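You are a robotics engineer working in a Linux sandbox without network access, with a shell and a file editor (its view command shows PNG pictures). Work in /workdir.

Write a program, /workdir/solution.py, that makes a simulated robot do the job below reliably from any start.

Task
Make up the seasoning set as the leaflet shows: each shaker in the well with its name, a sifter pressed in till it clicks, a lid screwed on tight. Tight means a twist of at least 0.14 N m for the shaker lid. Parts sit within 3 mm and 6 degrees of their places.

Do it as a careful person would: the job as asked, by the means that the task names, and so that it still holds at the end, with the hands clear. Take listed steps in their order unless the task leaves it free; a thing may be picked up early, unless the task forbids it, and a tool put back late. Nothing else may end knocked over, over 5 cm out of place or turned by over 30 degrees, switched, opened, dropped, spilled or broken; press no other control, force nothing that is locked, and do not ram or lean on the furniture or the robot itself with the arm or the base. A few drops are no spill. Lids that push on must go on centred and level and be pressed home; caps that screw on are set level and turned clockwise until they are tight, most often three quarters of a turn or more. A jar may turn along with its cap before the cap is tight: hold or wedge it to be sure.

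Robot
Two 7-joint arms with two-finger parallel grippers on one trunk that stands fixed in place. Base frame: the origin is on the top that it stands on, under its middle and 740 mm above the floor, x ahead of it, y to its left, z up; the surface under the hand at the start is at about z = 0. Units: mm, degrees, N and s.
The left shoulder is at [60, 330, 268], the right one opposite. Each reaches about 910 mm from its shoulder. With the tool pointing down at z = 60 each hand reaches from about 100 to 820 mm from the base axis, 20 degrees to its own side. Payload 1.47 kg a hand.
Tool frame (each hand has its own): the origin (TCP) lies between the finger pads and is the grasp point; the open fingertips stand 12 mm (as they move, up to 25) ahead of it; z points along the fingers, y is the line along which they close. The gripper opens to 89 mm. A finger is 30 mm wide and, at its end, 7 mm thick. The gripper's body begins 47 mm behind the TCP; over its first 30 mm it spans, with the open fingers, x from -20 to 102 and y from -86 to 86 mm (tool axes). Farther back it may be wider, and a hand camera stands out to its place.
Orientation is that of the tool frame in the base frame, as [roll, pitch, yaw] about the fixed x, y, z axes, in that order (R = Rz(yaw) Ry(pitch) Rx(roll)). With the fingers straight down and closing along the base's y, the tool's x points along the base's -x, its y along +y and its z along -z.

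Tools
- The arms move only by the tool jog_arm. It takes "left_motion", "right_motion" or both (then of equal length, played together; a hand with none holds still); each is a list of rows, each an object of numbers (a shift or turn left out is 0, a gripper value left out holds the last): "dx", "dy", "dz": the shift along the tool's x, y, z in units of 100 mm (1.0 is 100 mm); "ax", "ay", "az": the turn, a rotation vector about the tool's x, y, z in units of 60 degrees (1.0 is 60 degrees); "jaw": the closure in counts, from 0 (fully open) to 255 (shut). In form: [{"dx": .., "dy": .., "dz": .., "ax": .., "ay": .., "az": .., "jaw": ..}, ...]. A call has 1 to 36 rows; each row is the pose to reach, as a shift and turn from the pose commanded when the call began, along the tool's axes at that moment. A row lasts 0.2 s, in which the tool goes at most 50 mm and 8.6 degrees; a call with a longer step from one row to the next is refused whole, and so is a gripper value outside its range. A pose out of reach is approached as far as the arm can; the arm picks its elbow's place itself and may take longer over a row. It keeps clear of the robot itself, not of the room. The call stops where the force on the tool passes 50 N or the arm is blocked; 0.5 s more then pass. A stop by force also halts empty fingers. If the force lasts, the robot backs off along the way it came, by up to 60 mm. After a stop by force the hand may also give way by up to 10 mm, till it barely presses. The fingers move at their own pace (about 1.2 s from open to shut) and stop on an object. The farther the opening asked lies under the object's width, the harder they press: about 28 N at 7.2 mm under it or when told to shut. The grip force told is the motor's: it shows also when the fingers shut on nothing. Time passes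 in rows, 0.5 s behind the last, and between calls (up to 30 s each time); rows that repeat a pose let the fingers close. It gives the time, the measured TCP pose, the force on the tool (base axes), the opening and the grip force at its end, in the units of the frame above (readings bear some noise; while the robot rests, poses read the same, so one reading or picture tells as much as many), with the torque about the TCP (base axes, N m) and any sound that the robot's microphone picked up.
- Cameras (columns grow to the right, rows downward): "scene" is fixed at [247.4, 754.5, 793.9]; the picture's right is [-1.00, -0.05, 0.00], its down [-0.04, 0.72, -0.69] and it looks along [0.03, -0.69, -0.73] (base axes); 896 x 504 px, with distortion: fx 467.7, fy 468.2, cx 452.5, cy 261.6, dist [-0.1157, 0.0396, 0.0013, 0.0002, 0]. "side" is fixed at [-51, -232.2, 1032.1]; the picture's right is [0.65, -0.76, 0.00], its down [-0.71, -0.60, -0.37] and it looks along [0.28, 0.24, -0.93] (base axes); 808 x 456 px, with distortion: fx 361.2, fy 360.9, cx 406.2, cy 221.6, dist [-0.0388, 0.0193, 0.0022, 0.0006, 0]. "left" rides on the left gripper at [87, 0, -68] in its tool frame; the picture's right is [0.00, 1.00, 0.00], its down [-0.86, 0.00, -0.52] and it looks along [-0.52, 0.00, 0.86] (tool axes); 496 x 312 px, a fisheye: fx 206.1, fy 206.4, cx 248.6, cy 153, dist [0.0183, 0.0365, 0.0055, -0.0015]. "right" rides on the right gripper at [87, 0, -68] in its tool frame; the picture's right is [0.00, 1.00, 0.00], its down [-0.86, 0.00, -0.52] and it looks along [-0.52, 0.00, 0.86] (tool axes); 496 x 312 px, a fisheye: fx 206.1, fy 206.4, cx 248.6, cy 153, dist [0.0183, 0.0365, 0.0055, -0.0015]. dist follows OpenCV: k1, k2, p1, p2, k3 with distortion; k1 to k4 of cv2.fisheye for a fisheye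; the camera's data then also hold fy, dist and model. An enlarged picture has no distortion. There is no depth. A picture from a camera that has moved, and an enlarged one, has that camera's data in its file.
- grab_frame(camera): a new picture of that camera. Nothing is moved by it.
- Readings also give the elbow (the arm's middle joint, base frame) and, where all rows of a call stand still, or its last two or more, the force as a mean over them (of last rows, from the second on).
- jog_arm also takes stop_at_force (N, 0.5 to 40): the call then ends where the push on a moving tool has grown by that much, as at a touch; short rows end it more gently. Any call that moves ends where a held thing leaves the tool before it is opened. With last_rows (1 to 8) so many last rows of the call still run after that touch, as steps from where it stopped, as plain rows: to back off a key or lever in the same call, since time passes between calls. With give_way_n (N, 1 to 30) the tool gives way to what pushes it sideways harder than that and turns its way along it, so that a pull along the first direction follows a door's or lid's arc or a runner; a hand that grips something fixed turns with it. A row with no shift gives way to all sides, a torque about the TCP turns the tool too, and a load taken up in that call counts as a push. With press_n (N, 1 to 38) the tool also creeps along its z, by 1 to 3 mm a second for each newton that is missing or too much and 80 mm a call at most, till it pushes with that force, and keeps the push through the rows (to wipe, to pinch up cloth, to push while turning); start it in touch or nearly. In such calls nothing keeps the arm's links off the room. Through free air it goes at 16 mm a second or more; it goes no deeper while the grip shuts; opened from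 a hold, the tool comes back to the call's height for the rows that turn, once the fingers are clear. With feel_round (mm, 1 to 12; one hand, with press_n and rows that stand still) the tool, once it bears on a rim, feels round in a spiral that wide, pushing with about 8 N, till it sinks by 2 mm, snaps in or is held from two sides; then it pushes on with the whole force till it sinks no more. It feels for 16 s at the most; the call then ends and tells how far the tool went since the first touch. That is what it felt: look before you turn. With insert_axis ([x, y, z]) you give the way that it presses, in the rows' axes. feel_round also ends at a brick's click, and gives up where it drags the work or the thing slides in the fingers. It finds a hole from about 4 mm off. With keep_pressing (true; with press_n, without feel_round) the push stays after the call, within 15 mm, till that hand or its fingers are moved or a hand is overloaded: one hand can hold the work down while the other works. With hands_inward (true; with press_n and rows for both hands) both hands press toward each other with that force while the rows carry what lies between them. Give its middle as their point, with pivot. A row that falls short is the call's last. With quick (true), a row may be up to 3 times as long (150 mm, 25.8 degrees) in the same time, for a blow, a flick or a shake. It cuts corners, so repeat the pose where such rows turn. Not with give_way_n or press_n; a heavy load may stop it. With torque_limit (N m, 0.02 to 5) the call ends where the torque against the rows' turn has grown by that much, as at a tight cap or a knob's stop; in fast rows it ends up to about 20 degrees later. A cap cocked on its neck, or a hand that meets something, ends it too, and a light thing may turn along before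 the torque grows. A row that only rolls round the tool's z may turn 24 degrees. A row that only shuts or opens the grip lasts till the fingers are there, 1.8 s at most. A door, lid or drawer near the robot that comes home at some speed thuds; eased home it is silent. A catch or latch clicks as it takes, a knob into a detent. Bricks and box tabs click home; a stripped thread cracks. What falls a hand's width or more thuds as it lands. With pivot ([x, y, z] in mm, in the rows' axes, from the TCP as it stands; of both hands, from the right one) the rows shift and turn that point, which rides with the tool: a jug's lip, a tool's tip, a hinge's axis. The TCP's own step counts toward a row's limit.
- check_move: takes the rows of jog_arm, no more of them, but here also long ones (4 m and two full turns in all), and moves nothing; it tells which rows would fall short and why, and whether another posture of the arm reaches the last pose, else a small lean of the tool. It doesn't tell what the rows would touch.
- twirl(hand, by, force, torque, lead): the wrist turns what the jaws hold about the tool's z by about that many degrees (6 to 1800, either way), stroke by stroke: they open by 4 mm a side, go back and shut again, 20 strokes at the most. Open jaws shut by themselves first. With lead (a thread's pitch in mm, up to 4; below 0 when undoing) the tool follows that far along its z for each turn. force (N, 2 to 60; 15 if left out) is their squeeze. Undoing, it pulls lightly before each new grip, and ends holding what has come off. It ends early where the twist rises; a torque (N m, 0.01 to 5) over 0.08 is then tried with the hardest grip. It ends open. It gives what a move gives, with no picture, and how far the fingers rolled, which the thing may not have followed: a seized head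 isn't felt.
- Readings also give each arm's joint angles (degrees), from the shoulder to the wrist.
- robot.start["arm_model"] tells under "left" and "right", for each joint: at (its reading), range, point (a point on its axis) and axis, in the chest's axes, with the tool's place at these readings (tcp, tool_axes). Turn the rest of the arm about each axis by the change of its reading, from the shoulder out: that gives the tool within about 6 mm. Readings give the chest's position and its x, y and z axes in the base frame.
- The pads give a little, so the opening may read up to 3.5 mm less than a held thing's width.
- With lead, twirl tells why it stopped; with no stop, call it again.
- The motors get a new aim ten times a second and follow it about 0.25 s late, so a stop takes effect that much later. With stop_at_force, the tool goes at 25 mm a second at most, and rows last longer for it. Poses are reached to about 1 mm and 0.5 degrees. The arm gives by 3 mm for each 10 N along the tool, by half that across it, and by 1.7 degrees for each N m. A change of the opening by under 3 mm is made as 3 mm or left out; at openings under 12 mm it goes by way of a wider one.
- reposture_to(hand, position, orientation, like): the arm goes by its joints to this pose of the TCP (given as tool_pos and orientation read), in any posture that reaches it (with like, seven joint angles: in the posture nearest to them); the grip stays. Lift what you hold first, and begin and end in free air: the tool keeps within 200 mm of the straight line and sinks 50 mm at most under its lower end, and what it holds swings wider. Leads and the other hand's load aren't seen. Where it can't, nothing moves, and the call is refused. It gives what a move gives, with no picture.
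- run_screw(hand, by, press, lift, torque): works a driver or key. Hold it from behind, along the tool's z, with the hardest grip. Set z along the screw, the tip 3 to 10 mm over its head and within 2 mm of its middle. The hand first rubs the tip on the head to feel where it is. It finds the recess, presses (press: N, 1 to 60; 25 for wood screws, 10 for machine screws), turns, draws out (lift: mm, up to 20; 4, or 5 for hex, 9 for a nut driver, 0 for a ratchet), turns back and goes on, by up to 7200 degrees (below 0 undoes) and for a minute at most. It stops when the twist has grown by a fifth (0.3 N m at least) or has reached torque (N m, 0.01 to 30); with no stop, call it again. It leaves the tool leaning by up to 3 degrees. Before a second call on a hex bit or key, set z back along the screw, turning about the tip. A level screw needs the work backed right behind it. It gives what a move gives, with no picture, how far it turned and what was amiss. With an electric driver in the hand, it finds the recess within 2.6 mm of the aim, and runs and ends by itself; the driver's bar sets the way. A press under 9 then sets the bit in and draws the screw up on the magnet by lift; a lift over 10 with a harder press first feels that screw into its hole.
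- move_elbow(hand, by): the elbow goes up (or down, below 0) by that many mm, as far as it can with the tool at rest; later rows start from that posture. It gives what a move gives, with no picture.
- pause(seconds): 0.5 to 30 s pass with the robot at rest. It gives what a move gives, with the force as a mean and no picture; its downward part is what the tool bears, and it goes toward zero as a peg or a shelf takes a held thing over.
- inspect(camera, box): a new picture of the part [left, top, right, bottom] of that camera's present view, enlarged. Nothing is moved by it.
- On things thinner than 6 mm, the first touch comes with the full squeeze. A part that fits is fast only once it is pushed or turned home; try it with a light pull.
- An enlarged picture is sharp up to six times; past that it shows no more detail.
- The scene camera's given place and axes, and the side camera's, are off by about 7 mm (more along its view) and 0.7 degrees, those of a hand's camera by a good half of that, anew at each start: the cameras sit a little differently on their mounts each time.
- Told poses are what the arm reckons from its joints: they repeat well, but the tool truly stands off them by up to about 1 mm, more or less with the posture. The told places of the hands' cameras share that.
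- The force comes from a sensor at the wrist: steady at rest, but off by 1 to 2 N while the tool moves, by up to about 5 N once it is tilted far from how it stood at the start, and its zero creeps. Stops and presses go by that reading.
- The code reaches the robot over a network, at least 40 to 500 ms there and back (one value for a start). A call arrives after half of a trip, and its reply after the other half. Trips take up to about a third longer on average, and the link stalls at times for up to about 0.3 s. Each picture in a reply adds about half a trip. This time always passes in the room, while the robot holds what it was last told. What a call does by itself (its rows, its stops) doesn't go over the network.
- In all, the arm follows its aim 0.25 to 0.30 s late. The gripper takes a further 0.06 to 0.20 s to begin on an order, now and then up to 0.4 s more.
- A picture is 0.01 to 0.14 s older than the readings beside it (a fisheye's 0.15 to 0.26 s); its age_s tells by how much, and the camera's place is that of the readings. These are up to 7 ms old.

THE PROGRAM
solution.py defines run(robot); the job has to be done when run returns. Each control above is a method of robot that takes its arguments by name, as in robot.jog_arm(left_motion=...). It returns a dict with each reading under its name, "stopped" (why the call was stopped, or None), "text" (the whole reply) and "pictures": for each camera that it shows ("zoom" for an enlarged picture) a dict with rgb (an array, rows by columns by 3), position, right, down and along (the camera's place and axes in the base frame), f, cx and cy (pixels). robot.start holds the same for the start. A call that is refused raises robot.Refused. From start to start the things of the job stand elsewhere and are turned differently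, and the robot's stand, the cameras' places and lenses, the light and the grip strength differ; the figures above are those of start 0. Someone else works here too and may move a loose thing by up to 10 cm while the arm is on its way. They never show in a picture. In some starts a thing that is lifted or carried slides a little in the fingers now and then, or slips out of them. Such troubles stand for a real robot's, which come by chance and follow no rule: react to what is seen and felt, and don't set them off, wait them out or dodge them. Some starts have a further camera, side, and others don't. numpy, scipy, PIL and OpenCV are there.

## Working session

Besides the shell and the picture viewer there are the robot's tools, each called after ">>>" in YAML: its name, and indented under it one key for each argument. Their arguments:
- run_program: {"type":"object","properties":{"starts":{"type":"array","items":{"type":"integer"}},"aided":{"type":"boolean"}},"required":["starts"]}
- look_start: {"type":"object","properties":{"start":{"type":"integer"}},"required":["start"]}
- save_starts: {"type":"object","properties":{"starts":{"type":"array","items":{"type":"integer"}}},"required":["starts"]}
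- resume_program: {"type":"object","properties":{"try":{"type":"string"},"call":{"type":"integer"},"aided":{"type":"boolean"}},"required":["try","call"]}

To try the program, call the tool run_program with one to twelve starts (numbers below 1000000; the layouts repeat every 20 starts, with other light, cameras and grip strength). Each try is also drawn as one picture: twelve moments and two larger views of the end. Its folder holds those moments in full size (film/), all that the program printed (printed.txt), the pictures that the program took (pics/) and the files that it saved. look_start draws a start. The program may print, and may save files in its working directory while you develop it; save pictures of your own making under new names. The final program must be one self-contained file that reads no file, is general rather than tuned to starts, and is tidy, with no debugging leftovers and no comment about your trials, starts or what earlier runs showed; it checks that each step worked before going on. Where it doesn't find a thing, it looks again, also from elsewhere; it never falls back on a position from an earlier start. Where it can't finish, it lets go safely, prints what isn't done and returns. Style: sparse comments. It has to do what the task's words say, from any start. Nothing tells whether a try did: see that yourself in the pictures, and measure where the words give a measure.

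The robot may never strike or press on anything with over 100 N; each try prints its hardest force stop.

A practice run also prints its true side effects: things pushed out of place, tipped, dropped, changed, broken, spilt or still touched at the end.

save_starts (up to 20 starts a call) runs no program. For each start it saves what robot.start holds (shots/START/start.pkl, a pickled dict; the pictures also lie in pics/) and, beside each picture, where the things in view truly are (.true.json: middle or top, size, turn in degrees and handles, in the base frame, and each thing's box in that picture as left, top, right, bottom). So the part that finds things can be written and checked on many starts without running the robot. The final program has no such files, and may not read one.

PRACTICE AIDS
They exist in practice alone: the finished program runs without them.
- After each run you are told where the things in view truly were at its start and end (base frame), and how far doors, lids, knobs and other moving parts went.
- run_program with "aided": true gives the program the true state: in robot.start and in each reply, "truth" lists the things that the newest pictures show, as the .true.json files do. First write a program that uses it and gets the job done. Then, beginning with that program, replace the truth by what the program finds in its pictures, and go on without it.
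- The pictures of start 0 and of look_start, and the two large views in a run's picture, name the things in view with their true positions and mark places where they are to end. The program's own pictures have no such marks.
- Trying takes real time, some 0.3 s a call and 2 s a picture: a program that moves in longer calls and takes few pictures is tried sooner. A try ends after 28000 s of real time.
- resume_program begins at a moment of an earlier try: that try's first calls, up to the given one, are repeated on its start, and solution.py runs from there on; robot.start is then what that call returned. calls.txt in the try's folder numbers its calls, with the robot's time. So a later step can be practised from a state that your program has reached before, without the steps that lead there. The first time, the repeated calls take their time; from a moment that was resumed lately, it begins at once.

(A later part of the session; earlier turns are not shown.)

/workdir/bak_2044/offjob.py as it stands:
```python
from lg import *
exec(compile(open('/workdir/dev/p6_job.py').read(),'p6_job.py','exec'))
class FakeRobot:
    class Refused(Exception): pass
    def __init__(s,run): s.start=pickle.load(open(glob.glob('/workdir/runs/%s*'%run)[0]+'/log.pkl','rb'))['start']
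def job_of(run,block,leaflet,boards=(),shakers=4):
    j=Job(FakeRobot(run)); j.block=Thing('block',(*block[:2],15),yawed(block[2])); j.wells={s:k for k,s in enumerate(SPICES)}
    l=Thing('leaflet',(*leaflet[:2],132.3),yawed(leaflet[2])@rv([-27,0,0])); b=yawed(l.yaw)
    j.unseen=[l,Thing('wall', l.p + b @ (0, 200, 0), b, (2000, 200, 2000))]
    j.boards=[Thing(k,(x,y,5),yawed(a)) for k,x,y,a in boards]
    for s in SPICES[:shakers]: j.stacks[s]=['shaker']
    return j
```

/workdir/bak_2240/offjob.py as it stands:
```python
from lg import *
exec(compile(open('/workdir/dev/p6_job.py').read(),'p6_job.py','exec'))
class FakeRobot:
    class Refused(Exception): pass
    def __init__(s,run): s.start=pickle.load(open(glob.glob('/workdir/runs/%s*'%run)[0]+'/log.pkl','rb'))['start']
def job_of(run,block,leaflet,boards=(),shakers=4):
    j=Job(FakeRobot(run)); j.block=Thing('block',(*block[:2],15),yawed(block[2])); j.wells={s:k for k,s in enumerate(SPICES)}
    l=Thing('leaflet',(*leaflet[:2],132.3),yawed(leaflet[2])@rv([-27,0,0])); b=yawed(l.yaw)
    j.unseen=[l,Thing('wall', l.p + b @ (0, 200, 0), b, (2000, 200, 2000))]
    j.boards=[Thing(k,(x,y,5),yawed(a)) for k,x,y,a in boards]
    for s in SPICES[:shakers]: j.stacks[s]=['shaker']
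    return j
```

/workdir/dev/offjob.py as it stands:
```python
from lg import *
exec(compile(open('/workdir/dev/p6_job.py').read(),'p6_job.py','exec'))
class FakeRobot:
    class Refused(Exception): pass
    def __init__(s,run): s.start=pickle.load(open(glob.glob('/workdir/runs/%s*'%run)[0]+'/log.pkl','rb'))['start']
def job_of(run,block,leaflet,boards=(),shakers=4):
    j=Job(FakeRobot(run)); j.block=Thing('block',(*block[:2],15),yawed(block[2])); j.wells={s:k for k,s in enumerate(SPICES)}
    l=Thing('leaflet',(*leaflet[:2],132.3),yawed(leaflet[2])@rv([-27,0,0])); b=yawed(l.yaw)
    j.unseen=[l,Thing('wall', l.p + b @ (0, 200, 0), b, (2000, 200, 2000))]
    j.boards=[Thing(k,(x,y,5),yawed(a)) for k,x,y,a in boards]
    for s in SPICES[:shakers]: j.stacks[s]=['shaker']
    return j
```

```bash
cd /workdir/dev && cat p5_plan.py; sed -n 1,260p p6_job.py
```

```text
# ---------------------------------------------------------------- choosing poses

Grasp = namedtuple('Grasp', 'arm load width opening final')
Rest = namedtuple('Rest', 'released tilt fall')

# Where the pads meet a thing: its width there, height over its middle, offset along the tool's x, depth behind the fingertips.
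PLUG_WIDTH = 26.6
STRAIGHT_CONTACT = {'shaker': (42, 10, 0, 12), 'sifter': (34, 3.5, 0, 4), 'lid': (42, 2.5, 0, 7.5)}
OTHER_CONTACTS = {'shaker': [(42, height, 0, depth) for height in (10, 0) for depth in (12, 7)],
                  'sifter': [(34, 3.5, x, 3.3) for x in (0, 8, -8)] + [(PLUG_WIDTH, -2, x, 2) for x in (0, 13.5, -13.5)],
                  'lid': [(42, height, x, 6) for height in (3, -3) for x in (0, 8, -8)]}
ENDWISE_DEPTHS = {'shaker': (12, 7), 'sifter': (), 'lid': (-3,)}
APPROACH, LIFT, STEEPEST = 65.0, 45.0, 61.0
STROKE = 170  # how far the hand swings round as it tightens a lid
ENTRY = {'shaker': 20.0, 'sifter': 7.0, 'lid': 16.0}  # how far over its seat a part first meets what takes it

# The tilts at which a thing can lie, with how far off them and how high it may be let go, and the cost of going on from there.
LEEWAY = {'shaker': {0: 3, 90: 15}, 'sifter': {0: 81, 180: 20}, 'lid': {0: 25, 90: 10, 180: 20}}
FALL = {'shaker': 0.5, 'sifter': 14, 'lid': 3}
REGRASP = {0: 18, 90: 65, 180: 115}


def post(x, y, radius, low, high):
    return Thing('post', (x, y, (low + high) / 2), size=(2 * radius, 2 * radius, high - low))


def cheapest(options, more):
    """Yields (cost, option) by rising cost; options come with a first cost, and more adds the rest when needed."""
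    heap = [(cost, k, False, option) for k, (cost, option) in enumerate(options)]
    heapq.heapify(heap)
    while heap and heap[0][0] < np.inf:
        cost, k, whole, option = heapq.heappop(heap)
        if whole:
            yield cost, option
        else:
            heapq.heappush(heap, (cost + more(*option), k, True, option))


def squeeze(room, least, ample):
    """The cost of passing near something."""
    return np.inf if room < least else 8 * max((ample - room) / (ample - least), 0) ** 2


def holding(thing, load):
    """The tool's pose when it holds a thing that way."""
    R = thing.R @ load.R.T
    return thing.p - R @ load.p, R


def slant(R):
    return np.degrees(np.arccos(np.clip(-R[2, 2], -1, 1)))


def rests(load, width):
    """Ways to let go of a held thing on the table, each with its cost."""
    def lowest(points):
        return (points @ turns[:, 2].T).min(0)

    pitches = np.arange(-60, 68, 2.5)
    turns = facing(0, pitches)
    bottom = lowest(load.outline(step=7))
    fall = np.maximum(bottom - np.minimum(lowest(HAND_BODY) - 6, lowest(hand_points(width)) - 0.5), 0)
    tilts = np.degrees(np.arccos(np.clip(turns[:, 2] @ load.R[:, 2], -1, 1)))
    for tilt, leeway in LEEWAY[load.kind].items():
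        off = np.abs(tilts - tilt)
        cost = np.where((off <= leeway) & (fall <= FALL[load.kind]), off / 3 + fall + (pitches / 30) ** 2, np.inf)
        k = cost.argmin()
        if cost[k] < np.inf:
            height = turns[k, 2] @ load.p - bottom[k] + fall[k]
            yield REGRASP[tilt] + cost[k], Rest(load.moved(height * UP, turns[k] @ load.R), tilt, fall[k])


def toppled(rest):
    """The thing, once it has come to lie."""
    thing = rest.released
    lean = lean_of(thing.R[:, 2])
    lying = thing.moved(thing.p, rv(rest.tilt * unit(lean) - lean) @ thing.R)
    lying.p[2] += thing.outline()[:, 2].min() - rest.fall - lying.outline()[:, 2].min()
    return lying


@functools.cache
def loads(kind):
    """The ways to hold a thing: the cost of what has to follow, its pose in the tool's frame, and its width there."""
    def between_pads(R, width, height, aside, depth):
        return Thing(kind, (aside, 0, tip_reach(width) - depth) - height * R[:, 2], R), width

    others = [between_pads(ry(np.radians(swing)) @ FLIP, *contact)
              for swing in (*range(-170, 181, 10), -125, 145) for contact in OTHER_CONTACTS[kind]]
    others += [between_pads(rv([roll, 0, 0]), SIZE[kind][2], 0, 0, depth) for roll in (90, -90) for depth in ENDWISE_DEPTHS[kind]]
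    found = [(0, *between_pads(FLIP, *STRAIGHT_CONTACT[kind]))]
    for load, width in others:
        flange = Thing('post', load.place([0, 0, 3.5]), load.R, (34, 34, 4))
        cost = min((cost for cost, _ in rests(load, width)), default=np.inf)
        if cost < np.inf and (width != PLUG_WIDTH or gap(hand_points(width), [flange]) > 0.5):
            found.append((cost + 3 + (load.p[2] - tip_reach(width)) / 4 + abs(load.p[0]) / 8, load, width))
    return [(cost, load.moved(load.p, load.R @ yawed(roll)), width)
            for cost, load, width in found for roll in range(0, 360, 15 if kind in ROUND else 90)]


def grasps(thing, around, supports, onward, dislike, limit):
    """Ways to take a thing, the best first; for each arm, around holds its obstacles and onward its cost at the well."""
    def more(arm, load, width, opening, _):
        p, R = holding(thing, load)
        cost = squeeze(gap(hand_points(width) @ R.T + p, supports), 1.5, 4.5) + squeeze(gap(HAND_BODY @ R.T + p, supports), 4, 12)
        if cost == np.inf:
            return cost
        hand = hand_points(opening) @ R.T
        for point in (p, p - 0.5 * APPROACH * R[:, 2], p - APPROACH * R[:, 2], p + LIFT * UP):
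            room = gap(hand + point, around[arm])
            if room < -2:
                return np.inf
            cost += squeeze(room, 2.5, 12) / 2 if room > 2.5 else 150 - 10 * room  # a graze is the last resort
        return cost + arm.chain.strain((p - APPROACH * R[:, 2], R), (p, R), (p + LIFT * UP, R)) + dislike(arm, p, R)

    options = []
    for arm, (cost, load, width) in itertools.product(around, loads(thing.kind)):
        lean, final = slant(thing.R @ load.R.T), not cost and onward[arm] < REGRASP[0]
        first = (onward[arm] if final else cost or REGRASP[0]) + (lean / 25) ** 2
        if lean < STEEPEST and first < limit:
            options += [(first + extra, Grasp(arm, load, width, min(width + play, OPEN), final)) for play, extra in ((20, 0), (9, 3))]
    return cheapest(options, more)


def approaches(arm, load, width, seat, obstacles, dislike):
    """Ways to bring a held part to its seat, the best first: a pose beside the seat, one over it and one in it."""
    def more(*run):
        (beside, R), _, (home, _) = run
        cost = 3 * squeeze(gap(shape @ R.T + beside, obstacles), 10, 22) + dislike(home, R) / 4
        cost += squeeze(min(gap(HAND_BODY @ R.T + home + rise * UP, obstacles) for rise in (0, LIFT)), 8, 25)
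        cost += arm.chain.strain(*run) if cost < np.inf else 0
        if load.kind == 'lid' and cost < np.inf:
            swept = HAND_BODY @ (rz(np.radians(np.arange(0, -STROKE, -15))) @ R).transpose(0, 2, 1) + home
            cost += squeeze(gap(swept.reshape(-1, 3), obstacles), 5, 20)
            cost += max(arm.chain.roll(arm.chain.easiest(home, R)) - 15, 0) / 4
        return cost

    shape, options = np.vstack([hand_points(width), load.outline()]), []
    step, rises = (15, [25]) if load.kind in ROUND else (90, [25, 75])
    for turn, rise in itertools.product(range(0, 360, step), rises):
        p, R = holding(seat.moved(seat.p, yawed(turn) @ seat.R), load)
        over = p + (ENTRY[load.kind] + rise) * UP
        options.append((6 * (R[:, 0] @ seat.R[:, 0]) ** 2 + rise / 25, ((over - 50 * R[:, 0], R), (over, R), (p + 6 * UP, R))))
    return cheapest(options, more)


def viewpoints(arm, target, distance, obstacles, wish):
    """Poses from which the hand's camera looks at a thing; wish rates a heading."""
    def more(p, R):
        cost = arm.chain.strain((p, R))
        if cost < np.inf:
            hidden = np.any([t.hides(points, p + R @ CAMERA_AT) for t in obstacles if t.kind != 'post'], 0)
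            cost += squeeze(gap(hand @ R.T + p, obstacles), CLEARANCE + 2, 35) + 20 * hidden.mean()
        return cost

    hand, points, options = hand_points(max(arm.width, AJAR)), target.outline(step=25), []
    points = points[points[:, 2] >= target.p[2]]
    for heading, pitch, further in itertools.product(range(-180, 180, 15), (0, -20, 20), (0, 50, 110)):
        R = facing(heading, pitch)
        p = target.p - R @ (CAMERA_AT + (distance + further) * CAMERA_AXES[2])
        edge_on = (1 - abs(target.R[:, 2] @ R @ CAMERA_AXES[2])) * (target.kind in ROUND)
        options.append((wish(heading) + abs(pitch) / 5 + further / 20 + 20 * edge_on ** 2, (p, R)))
    return cheapest(options, more)


def resting_places(arm, taker, boards, obstacles):
    """Where and how the held thing can be put down for an arm to take it again: upright if the grip allows it."""
    def more(thing, *_):
        p, R = holding(thing, arm.load)
        ends = (p + LIFT * UP, p, p - APPROACH * R[:, 2])
        cost = squeeze(gap(HAND_BODY @ R.T + p, [TABLE, *boards]), 5, 14)
        cost += sum(squeeze(gap(hand @ R.T + point, obstacles), 12, 30) for point in ends)
        return cost if cost == np.inf else cost + arm.chain.strain(*[(point, R) for point in ends])

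    hand, spots = hand_points(arm.width + 11), grid((170, -330), (440, 560), 15)
    edge = np.min([box_distance(((spots - b.p[:2]) @ b.R[:2, :2]), b.half[:2]) for b in boards] + [np.full(len(spots), 99)], 0)
    spots = np.c_[spots, floor_under(spots, boards)]
    room = np.min([t.distance(spots + 20 * UP) for t in obstacles], 0)
    cost = np.linalg.norm(spots[:, :2] - arm.p[:2], axis=1) / 80 + (np.clip(90 - room, 0, None) / 15) ** 2
    for each in {arm, taker}:
        cost += np.clip(np.abs(np.linalg.norm((spots - each.chain.shoulder)[:, :2], axis=1) - 430) - 130, 0, None) / 8
    options = []
    for first, (thing, tilt, fall) in rests(arm.load, arm.width):
        reach = np.abs(thing.outline()[:, :2]).max() + 14 + fall
        fits = np.flatnonzero((np.abs(edge) > reach) & (room > reach + 10))
        ranks = np.unique((len(fits) * np.linspace(0, 0.95, 50) ** 3).astype(int))[:len(fits)]
        options += [(first + cost[k], Rest(thing.moved(spots[k] + thing.p, yawed(yaw) @ thing.R), tilt, fall))
                    for k in fits[np.argsort(cost[fits])[ranks]] for yaw in range(0, 360, 30)]
    return cheapest(options, more)


# ---------------------------------------------------------------- the job

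KINDS = ('shaker', 'sifter', 'lid')
SEAT = {'shaker': NECK_TOP - 36, 'sifter': SIFTER_TOP - 5.5, 'lid': LID_TOP - 10}  # heights of the middle, when home
PROUD = {'shaker': 3.5, 'sifter': 4.0, 'lid': 10.0}  # how far over its seat it may stand when it is let go
REST = {'left': ((330, 560, 300), 30), 'right': ((440, -300, 300), 20)}

# The survey: the camera's place and heading, with the hand high over everything.
STATIONS = {'left': ((300, -30, -90), (460, 130, 0), (330, 130, 0), (300, 230, -90), (460, 430, 0), (300, 620, 90)),
            'right': ((300, -380, -90), (480, -200, 0), (330, -130, 0), (280, 50, 90))}
HALVES = ((90, 0, 270, 200), (226, 0, 406, 200))
SURVEY_HEIGHT = 295.0
AREAS = {'left': ((90, 110), (540, 680)), 'right': ((0, -440), (520, 170)), 'all': ((0, -440), (580, 700))}
POLE = [post(0, 0, 56, 0, 110), post(0, 0, 30, 110, 1000)]
ROOM = [Thing('wall', (300, -590, 500), size=(2000, 200, 1000)), Thing('corner', (620, -507, 130), yawed(45), (340, 300, 260))]
FAULTS = (Trouble, ArithmeticError, LookupError, ValueError)


def toward(wanted, latitude=8):
    return lambda heading: abs(wrap(heading - wanted)) / latitude


class Job:
    def __init__(self, robot):
        readings = dict(robot.start)
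        self.left, self.right = self.arms = [Arm(robot, side, readings) for side in ('left', 'right')]
        self.fixtures = POLE + ROOM + [post(*arm.chain.shoulder[:2], 66, 0, 340) for arm in self.arms]
        self.unseen = [Thing('unseen', (650, 150, 135), size=(560, 1400, 270)), Thing('unseen', (300, 150, 50), size=(700, 1400, 100))]
        self.block, self.boards, self.wells = None, [], {}
        self.stacks = {spice: [] for spice in SPICES}
        self.loose, self.doubts = [], []  # parts that lie about, and what may be such a part
        self.lost, self.swept, self.blanks = None, False, []
        self.active = self.left
        self.failures = []  # the tool's poses at which something came to nothing
        self.snags = {spice: [] for spice in SPICES}  # the arm of each failed try at a well
        self.setbacks = 0

    # ---- what is where

    def other(self, arm):
        return self.left if arm is self.right else self.right

    def seat(self, spice, kind):
        return Thing(kind, self.block.place([WELL_X[self.wells[spice]], WELL_Y, SEAT[kind] - self.block.half[2]]), self.block.R)

    def placed(self):
        return [self.seat(spice, kind) for spice, stack in self.stacks.items() for kind in stack]

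    def obstacles(self, arm, but=None):
        other = self.other(arm)
        things = self.fixtures + self.unseen + self.loose
        things += [Thing('post', other.chain.shoulder, rv([90, 0, 0]), (120, 120, 250)), post(*REST[other.side][0][:2], 110, 270, 700)]
        things += [] if self.block is None else [self.block, *self.placed()]
        return [t for t in things if t is not but]

    def unknown(self, things):
        """Leaves out the things in whose place something is known to be."""
        known = self.obstacles(self.left)
        return [thing for thing in things if all(t.distance(thing.p) > (8 if t in self.loose else 0) for t in known)]

    def lose(self, place, *likely):
        self.lost, self.doubts = place, list(likely)

    def waiting(self, kind):
        """The spices that are ready for a part of this kind."""
        return [spice for spice, stack in self.stacks.items() if len(stack) == KINDS.index(kind)]

    def seat_under(self, part, slack):
        """The spice whose free seat lies under a part, if any."""
        return next((spice for spice in self.waiting(part.kind)
                     if np.linalg.norm((part.p - self.seat(spice, part.kind).p)[:2]) < slack), None)

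    # ---- moving and looking

    def park(self, arm):
        place, heading = REST[arm.side]
        if np.linalg.norm(arm.p - place) > 10:
            arm.travel(place, facing(heading), self.obstacles(arm) + self.boards + [TABLE], square=True)

    def go(self, arm, p, R, onward=()):
        self.park(self.other(arm))
        self.active = arm
        arm.travel(p, R, self.obstacles(arm) + self.boards + [TABLE], onward)

    def first_reached(self, options, reach):
        """Goes to the first of some options that the arm gets to; neighbours are alike, so ever more are left out."""
        reason = 'there is no pose for it'
        for k, (_, option) in zip(range(56), options):
            try:
                if k in (0, 1, 2, 3, 5, 8, 13, 21, 34, 55):
                    reach(*option)
                    return option
            except Shifted:
                raise
            except Trouble as trouble:
                reason = trouble
        raise Trouble(reason)

    def look(self, arm, target, distance, margin, wish):
        options = viewpoints(arm, target, distance, self.obstacles(arm, target) + [TABLE], wish)
        self.first_reached(options, lambda p, R: self.go(arm, p, R))
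        if arm.load is None and arm.width < AJAR - 12:
            arm.grip(AJAR)
        return arm.picture(target.outline(margin))

    def look_round(self, arm, target, distance, margin):
        """Two pictures of a thing from different sides; after a setback they are taken from new ones."""
        outward = bearing(target.p - arm.chain.shoulder) + (-45, 45, 0, -90, 90)[self.setbacks % 5]
        first = self.look(arm, target, distance, margin, toward(outward, 20))
        before = heading_and_lean(arm.R)[0]
        return [first, self.look(arm, target, distance, margin, lambda h: abs(abs(wrap(h - before)) - 90) / 8)]

    def sweep(self, arm):
        views, shift = [], yawed(137 * self.setbacks)[:, 0] * 30 * bool(self.setbacks)
        for x, y, heading in STATIONS[arm.side]:
            R = facing(heading)
            try:
                self.go(arm, at_height((x, y, 0) + shift - R @ CAMERA_AT, SURVEY_HEIGHT), R)
                views += [arm.zoom(box) for box in HALVES]
            except Trouble as trouble:
                print('left out a viewpoint:', trouble)
        return views

    def study_block(self, arm):
        """Learns how the hand's camera sits, from pictures of the block."""
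        views = [self.look(arm, self.block, 345, 16, toward(heading))
                 for heading in ((90, 0, -90) if arm is self.left else (0, 90, 150))]
        heading = -110 if arm is self.left else 110
        for x in (-85, 85):
            end = Thing('end', self.block.place([x, 0, 15]), self.block.R, (130, 100, 2))
            views.append(self.look(arm, end, 235, 16, toward(heading)))
            heading = heading_and_lean(arm.R)[0]
        self.block = calibrate(arm, views, self.block)
        if self.block.match < 0.5:
            raise Trouble('the block is not seen clearly')
        return views

    def find_layout(self):
        """Finds the block and learns how the cameras sit; gives the pictures of each arm's side."""
        left = self.sweep(self.left)
        self.block = find_large('block', left, (130, -50), (450, 320))
        views = self.study_block(self.left)
        self.wells = read_wells(self.block, views)
        right = self.sweep(self.right)
        self.study_block(self.right)
        return left, right

    def survey(self):
        left, right = self.find_layout()
        leaflet = find_large('leaflet', left, (380, -100), (720, 420))
        if leaflet.match < 0.15:
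            raise Trouble('the leaflet is not found')
        behind = yawed(leaflet.yaw)
        self.unseen = [leaflet, Thing('wall', leaflet.p + behind @ (0, 200, 0), behind, (2000, 200, 2000))]
        boards = [find_large('shaker board', left, (130, 230), (470, 620)), find_large('lid board', right, (130, -370), (470, 0))]
        self.boards = [board for board in boards if board.score > 0.6]
        found = self.detect('shaker', left, AREAS['left'], 10) + self.detect('lid', right, AREAS['right'], 14)
        for kind in KINDS:
            self.loose += [t for t in found if t.kind == kind][:len(SPICES)]

    def detect(self, kind, views, area, count):
        """Shakers, or caps of both kinds, that are not yet known of; the likeliest first."""
        supports, solids = self.boards + [self.block], self.fixtures + self.placed() + self.loose
        places = grid(*area, 8 if kind == 'shaker' else 6)
        spots = np.c_[places, floor_under(places, supports) + 10]
        places = places[np.min([t.distance(spots) for t in self.obstacles(self.left)], 0) > 6]
        found = find_shakers(views, places, count, supports) if kind == 'shaker' else find_caps(views, places, count, supports, solids)
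        for thing in found:
            thing.score -= 0.2 * sum(np.linalg.norm(thing.p - blank) < 25 for blank in self.blanks)
        return self.unknown(sorted(found, key=lambda thing: -thing.score))

    def best_placed(self, target, distance):
        """The arm that can look at a thing most freely."""
        def cost(arm):
            options = viewpoints(arm, target, distance, self.obstacles(arm, target) + [TABLE], lambda heading: 0)
            return next(itertools.islice(options, 15, None), (np.inf,))[0] + (arm is not self.active)

        return min(self.arms, key=cost)

    def seek(self, kind):
        """Looks for a part round the place where it was lost, or else everywhere."""
        around, self.lost = self.lost, None
        self.swept = around is None
        if around is not None:
            area = Thing('area', at_height(around, 20), size=(260, 260, 2))
            views = self.look_round(self.best_placed(area, 340), area, 340, 20)
            self.doubts = self.detect(kind, views, (area.p[:2] - 175, area.p[:2] + 175), 14)[:3]
        else:
            views = self.sweep(self.left) + self.sweep(self.right)
            self.doubts = self.detect(kind, views, AREAS['all'], 30)[:4] + [self.on_seat(spice, kind) for spice in self.waiting(kind)]

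    def examine(self, arm, part):
        """Finds a part's pose exactly, and reads a shaker's name."""
        self.doubts = [t for t in self.doubts if t is not part]
        views = self.look_round(arm or self.best_placed(part, 215), part, 215, 20)
        if part in self.loose:
            self.loose.remove(part)
            self.lose(part.p)
        supports, solids = self.boards + [self.block], self.placed() + self.loose
        if part.name == 'seat':
            supports, solids = [post(*part.p[:2], 60, -10, part.p[2] - part.half[2])], []
        if part.kind == 'shaker':
            found = find_shakers(views, grid(part.p[:2] - 16, part.p[:2] + 16, 8), 3, supports)
            found = distinct(found + [settle_shaker(Thing('shaker', part.p, part.R), views)], 0.55, 40)
        elif part.name == 'seat' and (level := see_level(part, views[0], 6)).match > 0.6:
            found = [Thing(part.kind, level.p, level.R)]
        else:
            found = [find_cap(views, grid(part.p[:2] - 18, part.p[:2] + 18, 3), supports, solids + self.fixtures, part)]
            found = [right_way_up(t, views) if t.kind == 'lid' else t for t in found if t.score > 0.7]
        found = [fit(t, views, (2, 2, 2, 4, 4, 4), (1.5, 1), solids) for t in found[:1]]
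        if not found or found[0].match < 0.4 or any(t.distance(found[0].p) < 0 for t in self.placed() if t.kind == found[0].kind):
            self.blanks.append(part.p)
            raise Trouble(f'the {part.kind} is not where it was thought to be')
        thing = laid_flat(found[0], views)
        self.loose = [t for t in self.loose if t.distance(thing.p) > 0] + [thing]
        if thing.kind == 'shaker':
            spice = read_label(thing, views)
            if spice not in self.waiting('shaker'):
                self.failures.append((part.p, np.eye(3)))
                raise Trouble('a shaker\'s label is not readable')
            thing.name = spice
        return thing

    # ---- taking and putting down

    def destination(self, thing):
        if thing.name in SPICES:
            return thing.name
        return min(self.waiting(thing.kind), key=lambda spice: len(self.snags[spice]) // TRIES)

    def disfavour(self, p, R):
        return sum((4 + 8 * (np.linalg.norm(rotvec(R.T @ tried)) < 25)) * (np.linalg.norm(p - place) < 30)
                   for place, tried in self.failures)

    def onward(self, thing):
        """How much worse than the other each arm would do at putting a part in its place."""
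        def cost(arm):
            options = approaches(arm, load, width, self.seat(spice, thing.kind), self.obstacles(arm, thing), self.disfavour)
            return next(options, (999,))[0] + 3 * self.snags[spice].count(arm)

        spice, (_, load, width) = self.destination(thing), loads(thing.kind)[0]
        costs = {arm: cost(arm) for arm in self.arms}
        return {arm: costs[arm] - min(costs.values()) for arm in self.arms}

    def grasps(self, thing, onward, limit=np.inf):
        return grasps(thing, {arm: self.obstacles(arm, thing) for arm in self.arms}, self.boards + [TABLE], onward,
                      lambda arm, p, R: 1.5 * (arm is not self.active) + self.disfavour(p, R), limit)

    def fetch(self, kind, part, arm=None):
        """Has a close look at a part and takes it."""
        def reach(arm, load, width, opening, _):
            p, R = holding(part, load)
            self.go(arm, p - APPROACH * R[:, 2], R, [(p, R), (p + LIFT * UP, R)])
            arm.grip(opening)

        part = self.examine(arm, part)
        if part.kind != kind:
            raise Trouble(f'what might have been a {kind} is a {part.kind}')
        grasp = self.first_reached(self.grasps(part, self.onward(part)), reach)
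        arm = grasp.arm
```

```bash
cd /workdir/dev && sed -n 260,520p p6_job.py; cat dbg.py
```

```text
        arm = grasp.arm
        view = arm.picture(part.outline(10))
        seen = search(part, [view], (1.5, 1.5, 0, 0, 0, 0), (3, 2, 1.5), count=100)
        self.loose.remove(part)
        seen = fit(seen, [view], (2, 2, 0.3, 0, 0, 0), (1.5, 1), self.loose)
        self.lose(part.p, part)
        if seen.match < (0.4 if kind in ROUND else 0.3):
            self.failures.append(holding(part, grasp.load))
            raise Trouble(f'the {part.name} has been moved')
        if kind == 'sifter' and (spice := self.seat_under(seen, 4)) and seen.p[2] < SEAT[kind] + 4:
            arm.heard = ''
            return self.press_sifter(arm, spice, self.seat(spice, kind).moved(at_height(seen.p, SEAT[kind])), True)
        self.take(seen, grasp)
        if kind == 'lid' and slant(grasp.load.R) < 1 and (spice := self.seat_under(seen, 4)) and seen.p[2] < SEAT[kind] + PROUD[kind]:
            arm.release()
            return self.screw_lid(arm, spice)
        self.lose(None)
        arm.glide(arm.p + LIFT * UP)

    def take(self, part, grasp):
        arm, (p, R) = grasp.arm, holding(part, grasp.load)
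        touched = arm.feel(p - 6 * R[:, 2], 6, 5) or arm.settle(p - 5 * R[:, 2], R, 0.8) or arm.feel(p, 4)
        if np.linalg.norm(arm.p - p) < 4.5:
            if touched:
                arm.glide(arm.p - 2.5 * R[:, 2])
            arm.grip(0)
            if -4 < arm.width - grasp.width < (2.5 if grasp.final else 9):
                arm.load = part.moved((part.p - arm.p) @ arm.R * (1, 0, 1), grasp.load.R)
                arm.gripped, arm.faults = arm.width, 0 if grasp.final else TRIES
                return
            arm.grip(grasp.opening)
        self.failures.append((p, R))
        arm.glide(p - APPROACH * R[:, 2])
        raise Trouble(f'the fingers did not get round the {part.name}')

    def put_down(self, arm):
        """Sets the held part on a free place, from where it can be taken in a better way."""
        def promising(rest):
            return next(self.grasps(toppled(rest), onward, REGRASP[rest.tilt]), (np.inf,))[0] < REGRASP[rest.tilt]

        def reach(thing, *_):
            p, R = holding(thing, arm.load)
            self.go(arm, p + LIFT * UP, R, [(p, R), (p - APPROACH * R[:, 2], R)])

        arm.faults += 1
        onward = self.onward(arm.load)
        taker = arm if onward[arm] < REGRASP[0] / 2 else self.other(arm)
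        choice, anywhere = itertools.tee(resting_places(arm, taker, self.boards, self.obstacles(arm)))
        choice = (place for place in itertools.islice(choice, 80) if promising(place[1]))
        rest = self.first_reached(itertools.chain(choice, anywhere), reach)
        p, R = holding(rest.released, arm.load)
        if not arm.feel(p + 8 * UP, 4, 5):
            arm.feel(p - 12 * UP * (rest.fall == 0), 2.5, 1.5)
        rest.released.p[:2] = arm.held.p[:2]
        arm.release()
        self.loose.append(toppled(rest))
        arm.glide(arm.p - APPROACH * R[:, 2])

    def let_go(self, arm):
        """Lowers the held part till it touches something, and leaves it there."""
        arm.feel(at_height(arm.p, 20), 3, 5)
        self.loose.append(arm.held)
        self.failures.append((arm.p, arm.R))
        arm.release()
        arm.glide(arm.p - APPROACH * arm.R[:, 2])

    # ---- fitting the parts

    def gauge_load(self, arm):
        """Sees how the held part sits in the fingers."""
        held = see_held(arm.held, arm.picture(arm.held.outline(8)), arm.R)
        if held.match > 0.4:
            arm.load = held.moved((held.p - arm.p) @ arm.R, arm.R.T @ held.R)
        if held.match < 0.4 or slant(arm.load.R) > (12 if held.kind == 'shaker' else 7):
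            arm.faults = TRIES
            raise Trouble(f'the {held.name} does not sit well in the fingers')

    def gauge_seat(self, arm, spice, kind):
        """Sees where a part has to go."""
        seat = self.seat(spice, kind)
        if kind == 'shaker':
            view = arm.picture(seat.place(lattice((-100, -62, -16), (100, 38, -16), 50)))
            seen = search(self.block, [view], (2, 2, 0, 0, 0, 1), (5, 4, 3, 2), count=100)
            seen = fit(seen, [view], (3, 3, 1.5, 0.3, 0.3, 2), (2, 1.2, 0.8), [arm.held] + self.placed())
            seat = Thing(kind, seen.place([WELL_X[self.wells[spice]], WELL_Y, 15]) + UP * (SEAT[kind] - 30), yawed(seen.yaw))
        else:
            mark = Thing('neck', at_height(seat.p, NECK_TOP)) if kind == 'sifter' else self.seat(spice, 'sifter')
            seen = see_level(mark, arm.picture(mark.outline(12)), 8)
            seat.p += seen.p - mark.p
        if seen.match < 0.4:
            self.find_block(arm)
            raise Trouble(f'the place for the {spice} {kind} was not where it had been')
        seat.p[2] = SEAT[kind]
        if kind == 'shaker':
            self.block = self.block.moved(at_height(seen.p, self.block.p[2]), yawed(seen.yaw))
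        return seat

    def find_block(self, arm):
        area = Thing('area', self.block.p + 90 * UP, self.block.R, (400, 250, 2))
        views = self.look_round(arm, area, 330, 0)
        block = find_large('block', views, self.block.p[:2] - 120, self.block.p[:2] + 120)
        if block.match > 0.3:
            self.block = block

    def insert(self, arm):
        """Lowers the held part into its well, or into or over its shaker's neck, and lets go of it."""
        kind, spice = arm.load.kind, self.destination(arm.load)
        arm.faults += 1
        self.snags[spice].append(arm)
        options = approaches(arm, arm.load, arm.width, self.seat(spice, kind), self.obstacles(arm), self.disfavour)
        self.first_reached(options, lambda beside, *onward: self.go(arm, *beside, onward))
        self.gauge_load(arm)
        seat, held = self.gauge_seat(arm, spice, kind), arm.held
        level = rv(-lean_of(held.R[:, 2])) @ held.R
        seat.R = level if kind in ROUND else yawed(held.yaw + wrap(seat.yaw - held.yaw, 90))
        p, R = holding(seat, arm.load)
        p += 1.2 * yawed(137 * self.setbacks)[:, 0] * (arm.faults > 2)
        entry = p + ENTRY[kind] * UP
        arm.glide(at_height(entry, arm.p[2]), R)
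        arm.feel(entry + 3 * UP, 4, 4)
        arm.settle(entry + 3 * UP, R)
        arm.heard = ''
        arm.feel(p - 3 * UP, 3.5, 1.5)
        if arm.p[2] - p[2] > (2.5 if kind == 'sifter' else PROUD[kind]):
            arm.jog([{}] * 6, press_n=6)
            if kind == 'shaker' and PROUD[kind] < arm.p[2] - p[2] < ENTRY[kind] - 5:
                arm.feel(at_height(arm.p, p[2] - 3), 3.5, 1.5)
        if arm.p[2] - p[2] > PROUD[kind]:
            self.failures.append((p, R))
            arm.glide(entry + 20 * UP)
            raise Trouble(f'the {held.name} did not go in')
        self.lose(seat.p, self.on_seat(spice, kind))
        arm.release()
        if kind == 'shaker':
            self.done(spice, kind)
            arm.glide(arm.p + APPROACH * UP)
        elif kind == 'sifter':
            self.press_sifter(arm, spice, seat, False)
        else:
            self.screw_lid(arm, spice)

    def on_seat(self, spice, kind):
        """A part as it would lie loosely in its place."""
        seat = self.seat(spice, kind)
        return Thing(kind, seat.p + UP * PROUD[kind] / 2, seat.R, name='seat')

    def done(self, spice, kind):
        self.stacks[spice].append(kind)
        self.snags[spice].clear()
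        self.lose(None)

    def press_sifter(self, arm, spice, seat, seen):
        """Presses till the click. One that is seen in its neck and takes the hardest push in silence was home before."""
        top = seat.p + UP * (seat.half[2] + tip_reach(0))
        R = facing(heading_and_lean(arm.R)[0])
        arm.glide(top + 14 * UP, R)
        arm.grip(0)
        arm.settle(top + 8 * UP, R)
        arm.feel(top - 2 * UP, 4, 1.5)
        for force in (18, 26, 34):
            if not re.search('snap|click', arm.heard):
                arm.jog([{}] * 5, press_n=force)
        home = seen or re.search('snap|click', arm.heard)
        if home:
            self.done(spice, 'sifter')
        arm.glide(top + 30 * UP, R)
        arm.grip(AJAR)
        if not home:
            raise Trouble(f'the {spice} sifter did not click')

    def screw_lid(self, arm, spice):
        """Turns the lid tight. One that binds early or never does is taken off again."""
        rolled = 0.0
        for _ in range(2):
            text = arm.call('twirl', hand=arm.side, by=720, force=20, torque=LID_TORQUE, lead=THREAD_PITCH)['text']
            rolled += sum(map(float, re.findall(r'fingers rolled: (-?[\d.]+)', text)))
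            tight = 'rose to the torque' in text
            if tight:
                break
        if tight and rolled > 270:
            self.done(spice, 'lid')
        else:
            self.unscrew(arm)
        arm.glide(arm.p + LIFT * UP)
        if spice in self.waiting('lid'):
            raise Trouble(f'the {spice} lid did not come tight')

    def unscrew(self, arm):
        """Turns a lid off its thread and keeps it in the fingers."""
        text = arm.call('twirl', hand=arm.side, by=-900, force=30, torque=3 * LID_TORQUE, lead=-THREAD_PITCH)['text']
        if 'still held' not in text:
            arm.grip(AJAR)
            arm.glide(arm.p + LIFT * UP)
            raise Trouble('a lid did not come off')
        _, load, _ = loads('lid')[0]
        arm.load, arm.gripped = load.moved(load.p), arm.width
        self.lose(None)

    # ---- the whole

    def advance(self, kind):
        """Does the next piece of work on the parts of one kind."""
        arm = next((arm for arm in self.arms if arm.load is not None), None)
        parts = [t for t in self.loose if t.kind == kind]
        missing = len(parts) < len(self.waiting(kind))
        doubts = [t for t in self.doubts if (t.kind in ROUND) == (kind in ROUND)]
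        if arm:
            (self.insert if arm.faults < TRIES else self.put_down if arm.faults < 2 * TRIES else self.let_go)(arm)
        elif missing and doubts:
            self.fetch(kind, max(doubts, key=lambda t: t.score + 0.3 * (t.kind == kind)))
        elif missing and (self.lost is not None or not self.swept or not parts):
            self.seek(kind)
        else:
            plans = [(*next(self.grasps(t, self.onward(t)), (np.inf, None)), t) for t in parts]
            _, grasp, part = min(plans, key=lambda plan: plan[0])
            self.fetch(kind, part, grasp.arm if grasp and grasp.final else None)

    def attempt(self, step, *arguments):
        """Runs a step, takes note of what went wrong in it, and tells whether it worked."""
        try:
            step(*arguments)
            return True
        except FAULTS as trouble:
            print(trouble)
            self.setbacks += 1
            if isinstance(trouble, Slipped):
                part = trouble.part
                spice = self.seat_under(part, 20)
                self.lose(part.p, *[self.on_seat(spice, part.kind)] if spice else ())
            return False

    def make_up(self):
        if not any(self.attempt(self.survey) for _ in range(3)):
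            return
        for kind in KINDS:
            tries = 0
            while self.waiting(kind) and tries < 40:
                before = len(self.waiting(kind))
                self.attempt(self.advance, kind)
                tries = tries + 1 if len(self.waiting(kind)) == before else 0

    def finish(self):
        for arm in self.arms:
            for step in (self.put_down, self.let_go):
                if arm.load is not None:
                    self.attempt(step, arm)
            self.attempt(self.park, arm)
        for spice, stack in self.stacks.items():
            for kind in KINDS[len(stack):]:
                print(f'not done: the {spice} {kind}')


def run(robot):
    job = Job(robot)
    job.make_up()
    job.finish()


# ======== debugging (not part of the program)
import pickle as _pickle, time as _time, traceback as _tb, sys as _sys
np.set_printoptions(precision=1, suppress=True, linewidth=200)
_LOG = []; _T0 = _time.time(); _J = []
_NAMES = {'lid': 'shaker lid'}
def _truth(job, thing):
    th = next((e['truth'] for e in _LOG[::-1] if e['truth']), [])
    c = [t for t in th if t['name'].endswith(_NAMES.get(thing.kind, thing.kind))]
    if not c: return ''
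    t = min(c, key=lambda t: np.linalg.norm(t['centre'] - thing.p))
    return ' | truth %s d=%s tilt %s yaw %s' % (t['name'], thing.p - t['centre'], t['tilt'], t['yaw'])
def _say(t): return '%s %s tilt %.1f yaw %.1f s%.2f m%.2f' % (t.name, t.p, t.tilt, t.yaw, t.score, t.match)
_call = Arm.call
def _logged(self, control, **a):
    where = [f.name for f in _tb.extract_stack()[:-1]]
    where = '/'.join(w for w in where[where.index('_main') + 2:] if w not in ('make_up', 'advance', 'first_reached', '<lambda>', 'reach', 'jog', 'line', 'wrapped', '_adv', '_adv1', '_call2', '_fl', 'attempt', '<genexpr>', '_logged', '<listcomp>'))
    load = None if self.load is None else (self.load.kind, self.load.p.copy(), self.load.R.copy())
    try:
        r = _call(self, control, **a)
    except Trouble as e:
        print('   !!', where, control, str(e.args[0])[:300]); raise
    finally:
        _LOG.append(dict(where=where, control=control, side=self.side, p=self.p, R=self.R, width=self.width, q=self.joints, load=load, mount=self.mount.copy(),
                         t=self.readings['time'], force=self.readings[self.side + '_wrist_force'], stopped=self.readings['stopped'], truth=self.readings.get('truth'), text=self.readings['text'],
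                         args=a, picture=self.readings['pictures'].get('zoom') if control == 'inspect' else None))
    extra = [l for l in r['text'].split('\n') if re.match('heard|fingers rolled|strokes|.*leant|.*hardest', l) and 'so far' not in l]
    if (r['stopped'] and 'as much as was asked' not in r['stopped']) or extra: print('   #%d' % len(_LOG), where, control, self.p, 'w', self.width, (r['stopped'] or '')[:150], extra)
    return r
Arm.call = _logged
def _wrap(name, after):
    f = getattr(Job, name)
    def wrapped(self, *a, **k):
        t = _time.process_time(); r = f(self, *a, **k)
        print('#%d t%.0f cpu%.1f %s:' % (len(_LOG), self.left.readings['time'], _time.process_time() - t, name), after(self, r, *a)); return r
    setattr(Job, name, wrapped)
def _loadsay(arm): return 'load %s lean %s' % (arm.load.p, lean_of(FLIP @ arm.load.R[:, 2])[:2])
_wrap('survey', lambda j, r: '%s %s %s\n  ' % (j.wells, j.left.mount, j.right.mount) + '\n  '.join(_say(t) for t in [j.block] + j.unseen[:1] + j.boards + j.loose) + '\n  doubts ' + '; '.join(_say(t) for t in j.doubts))
_wrap('examine', lambda j, r, arm, part: j.active.side + ' ' + _say(r) + _truth(j, r))
_wrap('take', lambda j, r, part, g: '%s p %s head %.0f slant %.0f w %.1f seen m%.2f %s' % (g.arm.side, g.arm.p, heading_and_lean(g.arm.R)[0], slant(g.arm.R), g.arm.width, part.match, _loadsay(g.arm)))
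_wrap('put_down', lambda j, r, arm: _say(j.loose[-1]) + ' slant %.0f' % slant(arm.R))
_wrap('seek', lambda j, r, kind: '%s swept %s\n  ' % (kind, j.swept) + '\n  '.join(_say(t) + _truth(j, t) for t in j.doubts))
_wrap('done', lambda j, r, spice, kind: '%s %s' % (spice, kind))
_wrap('gauge_load', lambda j, r, arm: _loadsay(arm) + _truth(j, arm.held))
_wrap('gauge_seat', lambda j, r, arm, spice, kind: '%s %s head %.0f' % (spice, r.p, heading_and_lean(arm.R)[0]))
_feel = Arm.feel
def _fl(self, p, force, step=2.0):
    r = _feel(self, p, force, step)
    if force == 3.5: print('   felt down to', self.held.p, 'short of goal', self.p - p, 'F', self.readings[self.side + '_wrist_force'], _truth(_J[0], self.held))
    return r
Arm.feel = _fl
_init = Job.__init__
def _ini(self, robot): _J.append(self); _init(self, robot)
Job.__init__ = _ini
_STATES = []
def _plain(t): return None if t is None else (t.kind, t.p.copy(), t.R.copy(), 2 * t.half, t.name)
_advance = Job.advance
def _adv(self, kind):
    _STATES.append(dict(k=len(_LOG), kind=kind, block=_plain(self.block), wells=self.wells, stacks={s: list(v) for s, v in self.stacks.items()}, failures=list(self.failures),
                        setbacks=self.setbacks, **{n: [_plain(t) for t in getattr(self, n)] for n in ('loose', 'boards', 'unseen')},
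                        readings={k: v for k, v in self.left.readings.items() if k.startswith(('left', 'right'))}, loads=[_plain(a.load) for a in self.arms], mounts=[a.mount.copy() for a in self.arms]))
    if _time.time() - _T0 > _LIMIT: raise SystemError('real time limit')
    return _advance(self, kind)
_LIMIT = 2600
_print = print
_OUT = open('dbg.txt', 'w', buffering=1)
def print(*a, **k):
    _print(*a, file=_OUT, **k)
    if len(a) == 1 and isinstance(a[0], Exception) or str(a[0]).startswith('not done'): _print(str(a[0])[:70])
    if len(a) == 1 and isinstance(a[0], Exception) and not isinstance(a[0], Trouble): _tb.print_exception(a[0], file=_OUT)
Job.advance = _adv
_release = Arm.release
def _rel(self):
    print('   release at', self.held.p, 'F', self.readings[self.side + '_wrist_force']); _release(self)
_main = run
_main.__code__ = _main.__code__.replace(co_name='_main')
def run(robot):
    try: _main(robot)
    except Exception: _tb.print_exc(file=_sys.stdout)
    finally:
        _pickle.dump(dict(log=_LOG, states=_STATES, start=dict(robot.start)), open('log.pkl', 'wb'))
        print('calls', len(_LOG), 'pictures', sum(e['picture'] is not None for e in _LOG), 'real', round(_time.time() - _T0), 'cpu', round(_time.process_time()))
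```

```bash
cd /workdir/dev && cat t_lab3.py t_lab4.py; ls /workdir/runs | tail -30; du -sh /workdir/runs; df -h /workdir | tail -1
```

```text
from offjob import *
import lib
L=getlog('029_start303')
_sr=lib.spice_read
def spy(l): print(l); return _sr(l)
lib.spice_read=spy
ims=[]
for k0,k1 in ((153,169),(192,207),(234,253)):
    V=[(e['k'],e['view'](),e) for e in L[k0:k1] if e['picture'] is not None]
    for (k,a,e),(_,b,_) in zip(V[::2],V[1::2]):
        c=[t for t in e['truth'] if 'shaker' in t['name'] and 'board' not in t['name'] and 'lid' not in t['name']]
        t=min(c,key=lambda t:np.linalg.norm(a.project(t['centre'])-248))
        s=lib.settle_shaker(Thing('shaker',t['centre'],yawed(t['yaw'])),[a,b]); s=lib.laid_flat(s,[a,b])
        print(k,t['name'],lib.read_label(s,[a,b]))
        ims+=[a.picture['rgb'],b.picture['rgb']]
mont(ims,5,300)
from offjob import *
import os,re,lib,gc
OUT=[]
def faces(shaker,views):
    R=[]
    for view, turn in itertools.product(views, rz(np.arange(4) * np.pi / 2)):
        side = shaker.moved(shaker.p, shaker.R @ turn)
        shown = unit(view.position - side.place([21, 0, 4])) @ side.R[:, 0]
        if shown<0.2: continue
        u, v = np.meshgrid(np.arange(-20,20,0.2), np.arange(14,-6,-0.2))
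        P = side.place(np.stack([u*0+21.2,u,v],-1))
        R.append((shown, view.sees(P), sample(view.tinted, view.project(P), 0.7)[..., 0]))
    return R
for r in sorted(glob.glob('/workdir/runs/02[0-3679]*')):
    run=os.path.basename(r); L=V=None; gc.collect(); L=getlog(run)
    txt=open(r+'/dbg.txt' if os.path.exists(r+'/dbg.txt') else r+'/printed.txt').read()
    for m in re.finditer(r'#(\d+) t\S+ cpu\S+ examine: \w+ (garlic|paprika|basil|pepper) \[([^\]]*)\] tilt (\S+) yaw (\S+) .*truth (\w+)',txt):
        if float(m[4])!=0: continue
        V=[e['view']() for e in [e for e in L[:int(m[1])] if e['picture'] is not None][-2:]]
        OUT.append((run,m[6],faces(Thing('shaker',[float(x) for x in m[3].split()],yawed(float(m[5]))),V)))
    if run=='029_start303':
        for k in (158,198):
            V=[e['view']() for e in [e for e in L[k-1:] if e['picture'] is not None][:2]]
            OUT.append((run,'basil',faces(lib.laid_flat(lib.settle_shaker(Thing('shaker',(347,312,46),yawed(79)),V),V),V)))
pickle.dump(OUT,open('labels.pkl','wb'))
ims=[]
for run,name,F in OUT[-12:]:
    for shown,seen,l in F:
        l=np.nan_to_num(l,nan=np.nanmean(l)); im=np.exp(l-np.percentile(l,95))*200
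        ims.append(label(np.repeat(im.clip(0,255).astype(np.uint8)[...,None],3,2).copy(),'%.2f'%shown))
mont(ims,6,200)
025_start245
025_start247
025_start249
025_start253
025_start254
025_start257
026_start265
026_start269
026_start274
026_start275
027_start261
027_start263
027_start266
027_start270
027_start274
027_start277
028_start300
028_start301
028_start302
028_start303
028_start304
028_start305
028_start306
028_start307
028_start308
028_start309
029_start301
029_start303
029_start307
029_start308
13G	/workdir/runs
/dev/vda        252G   15G   68G  18% /
```

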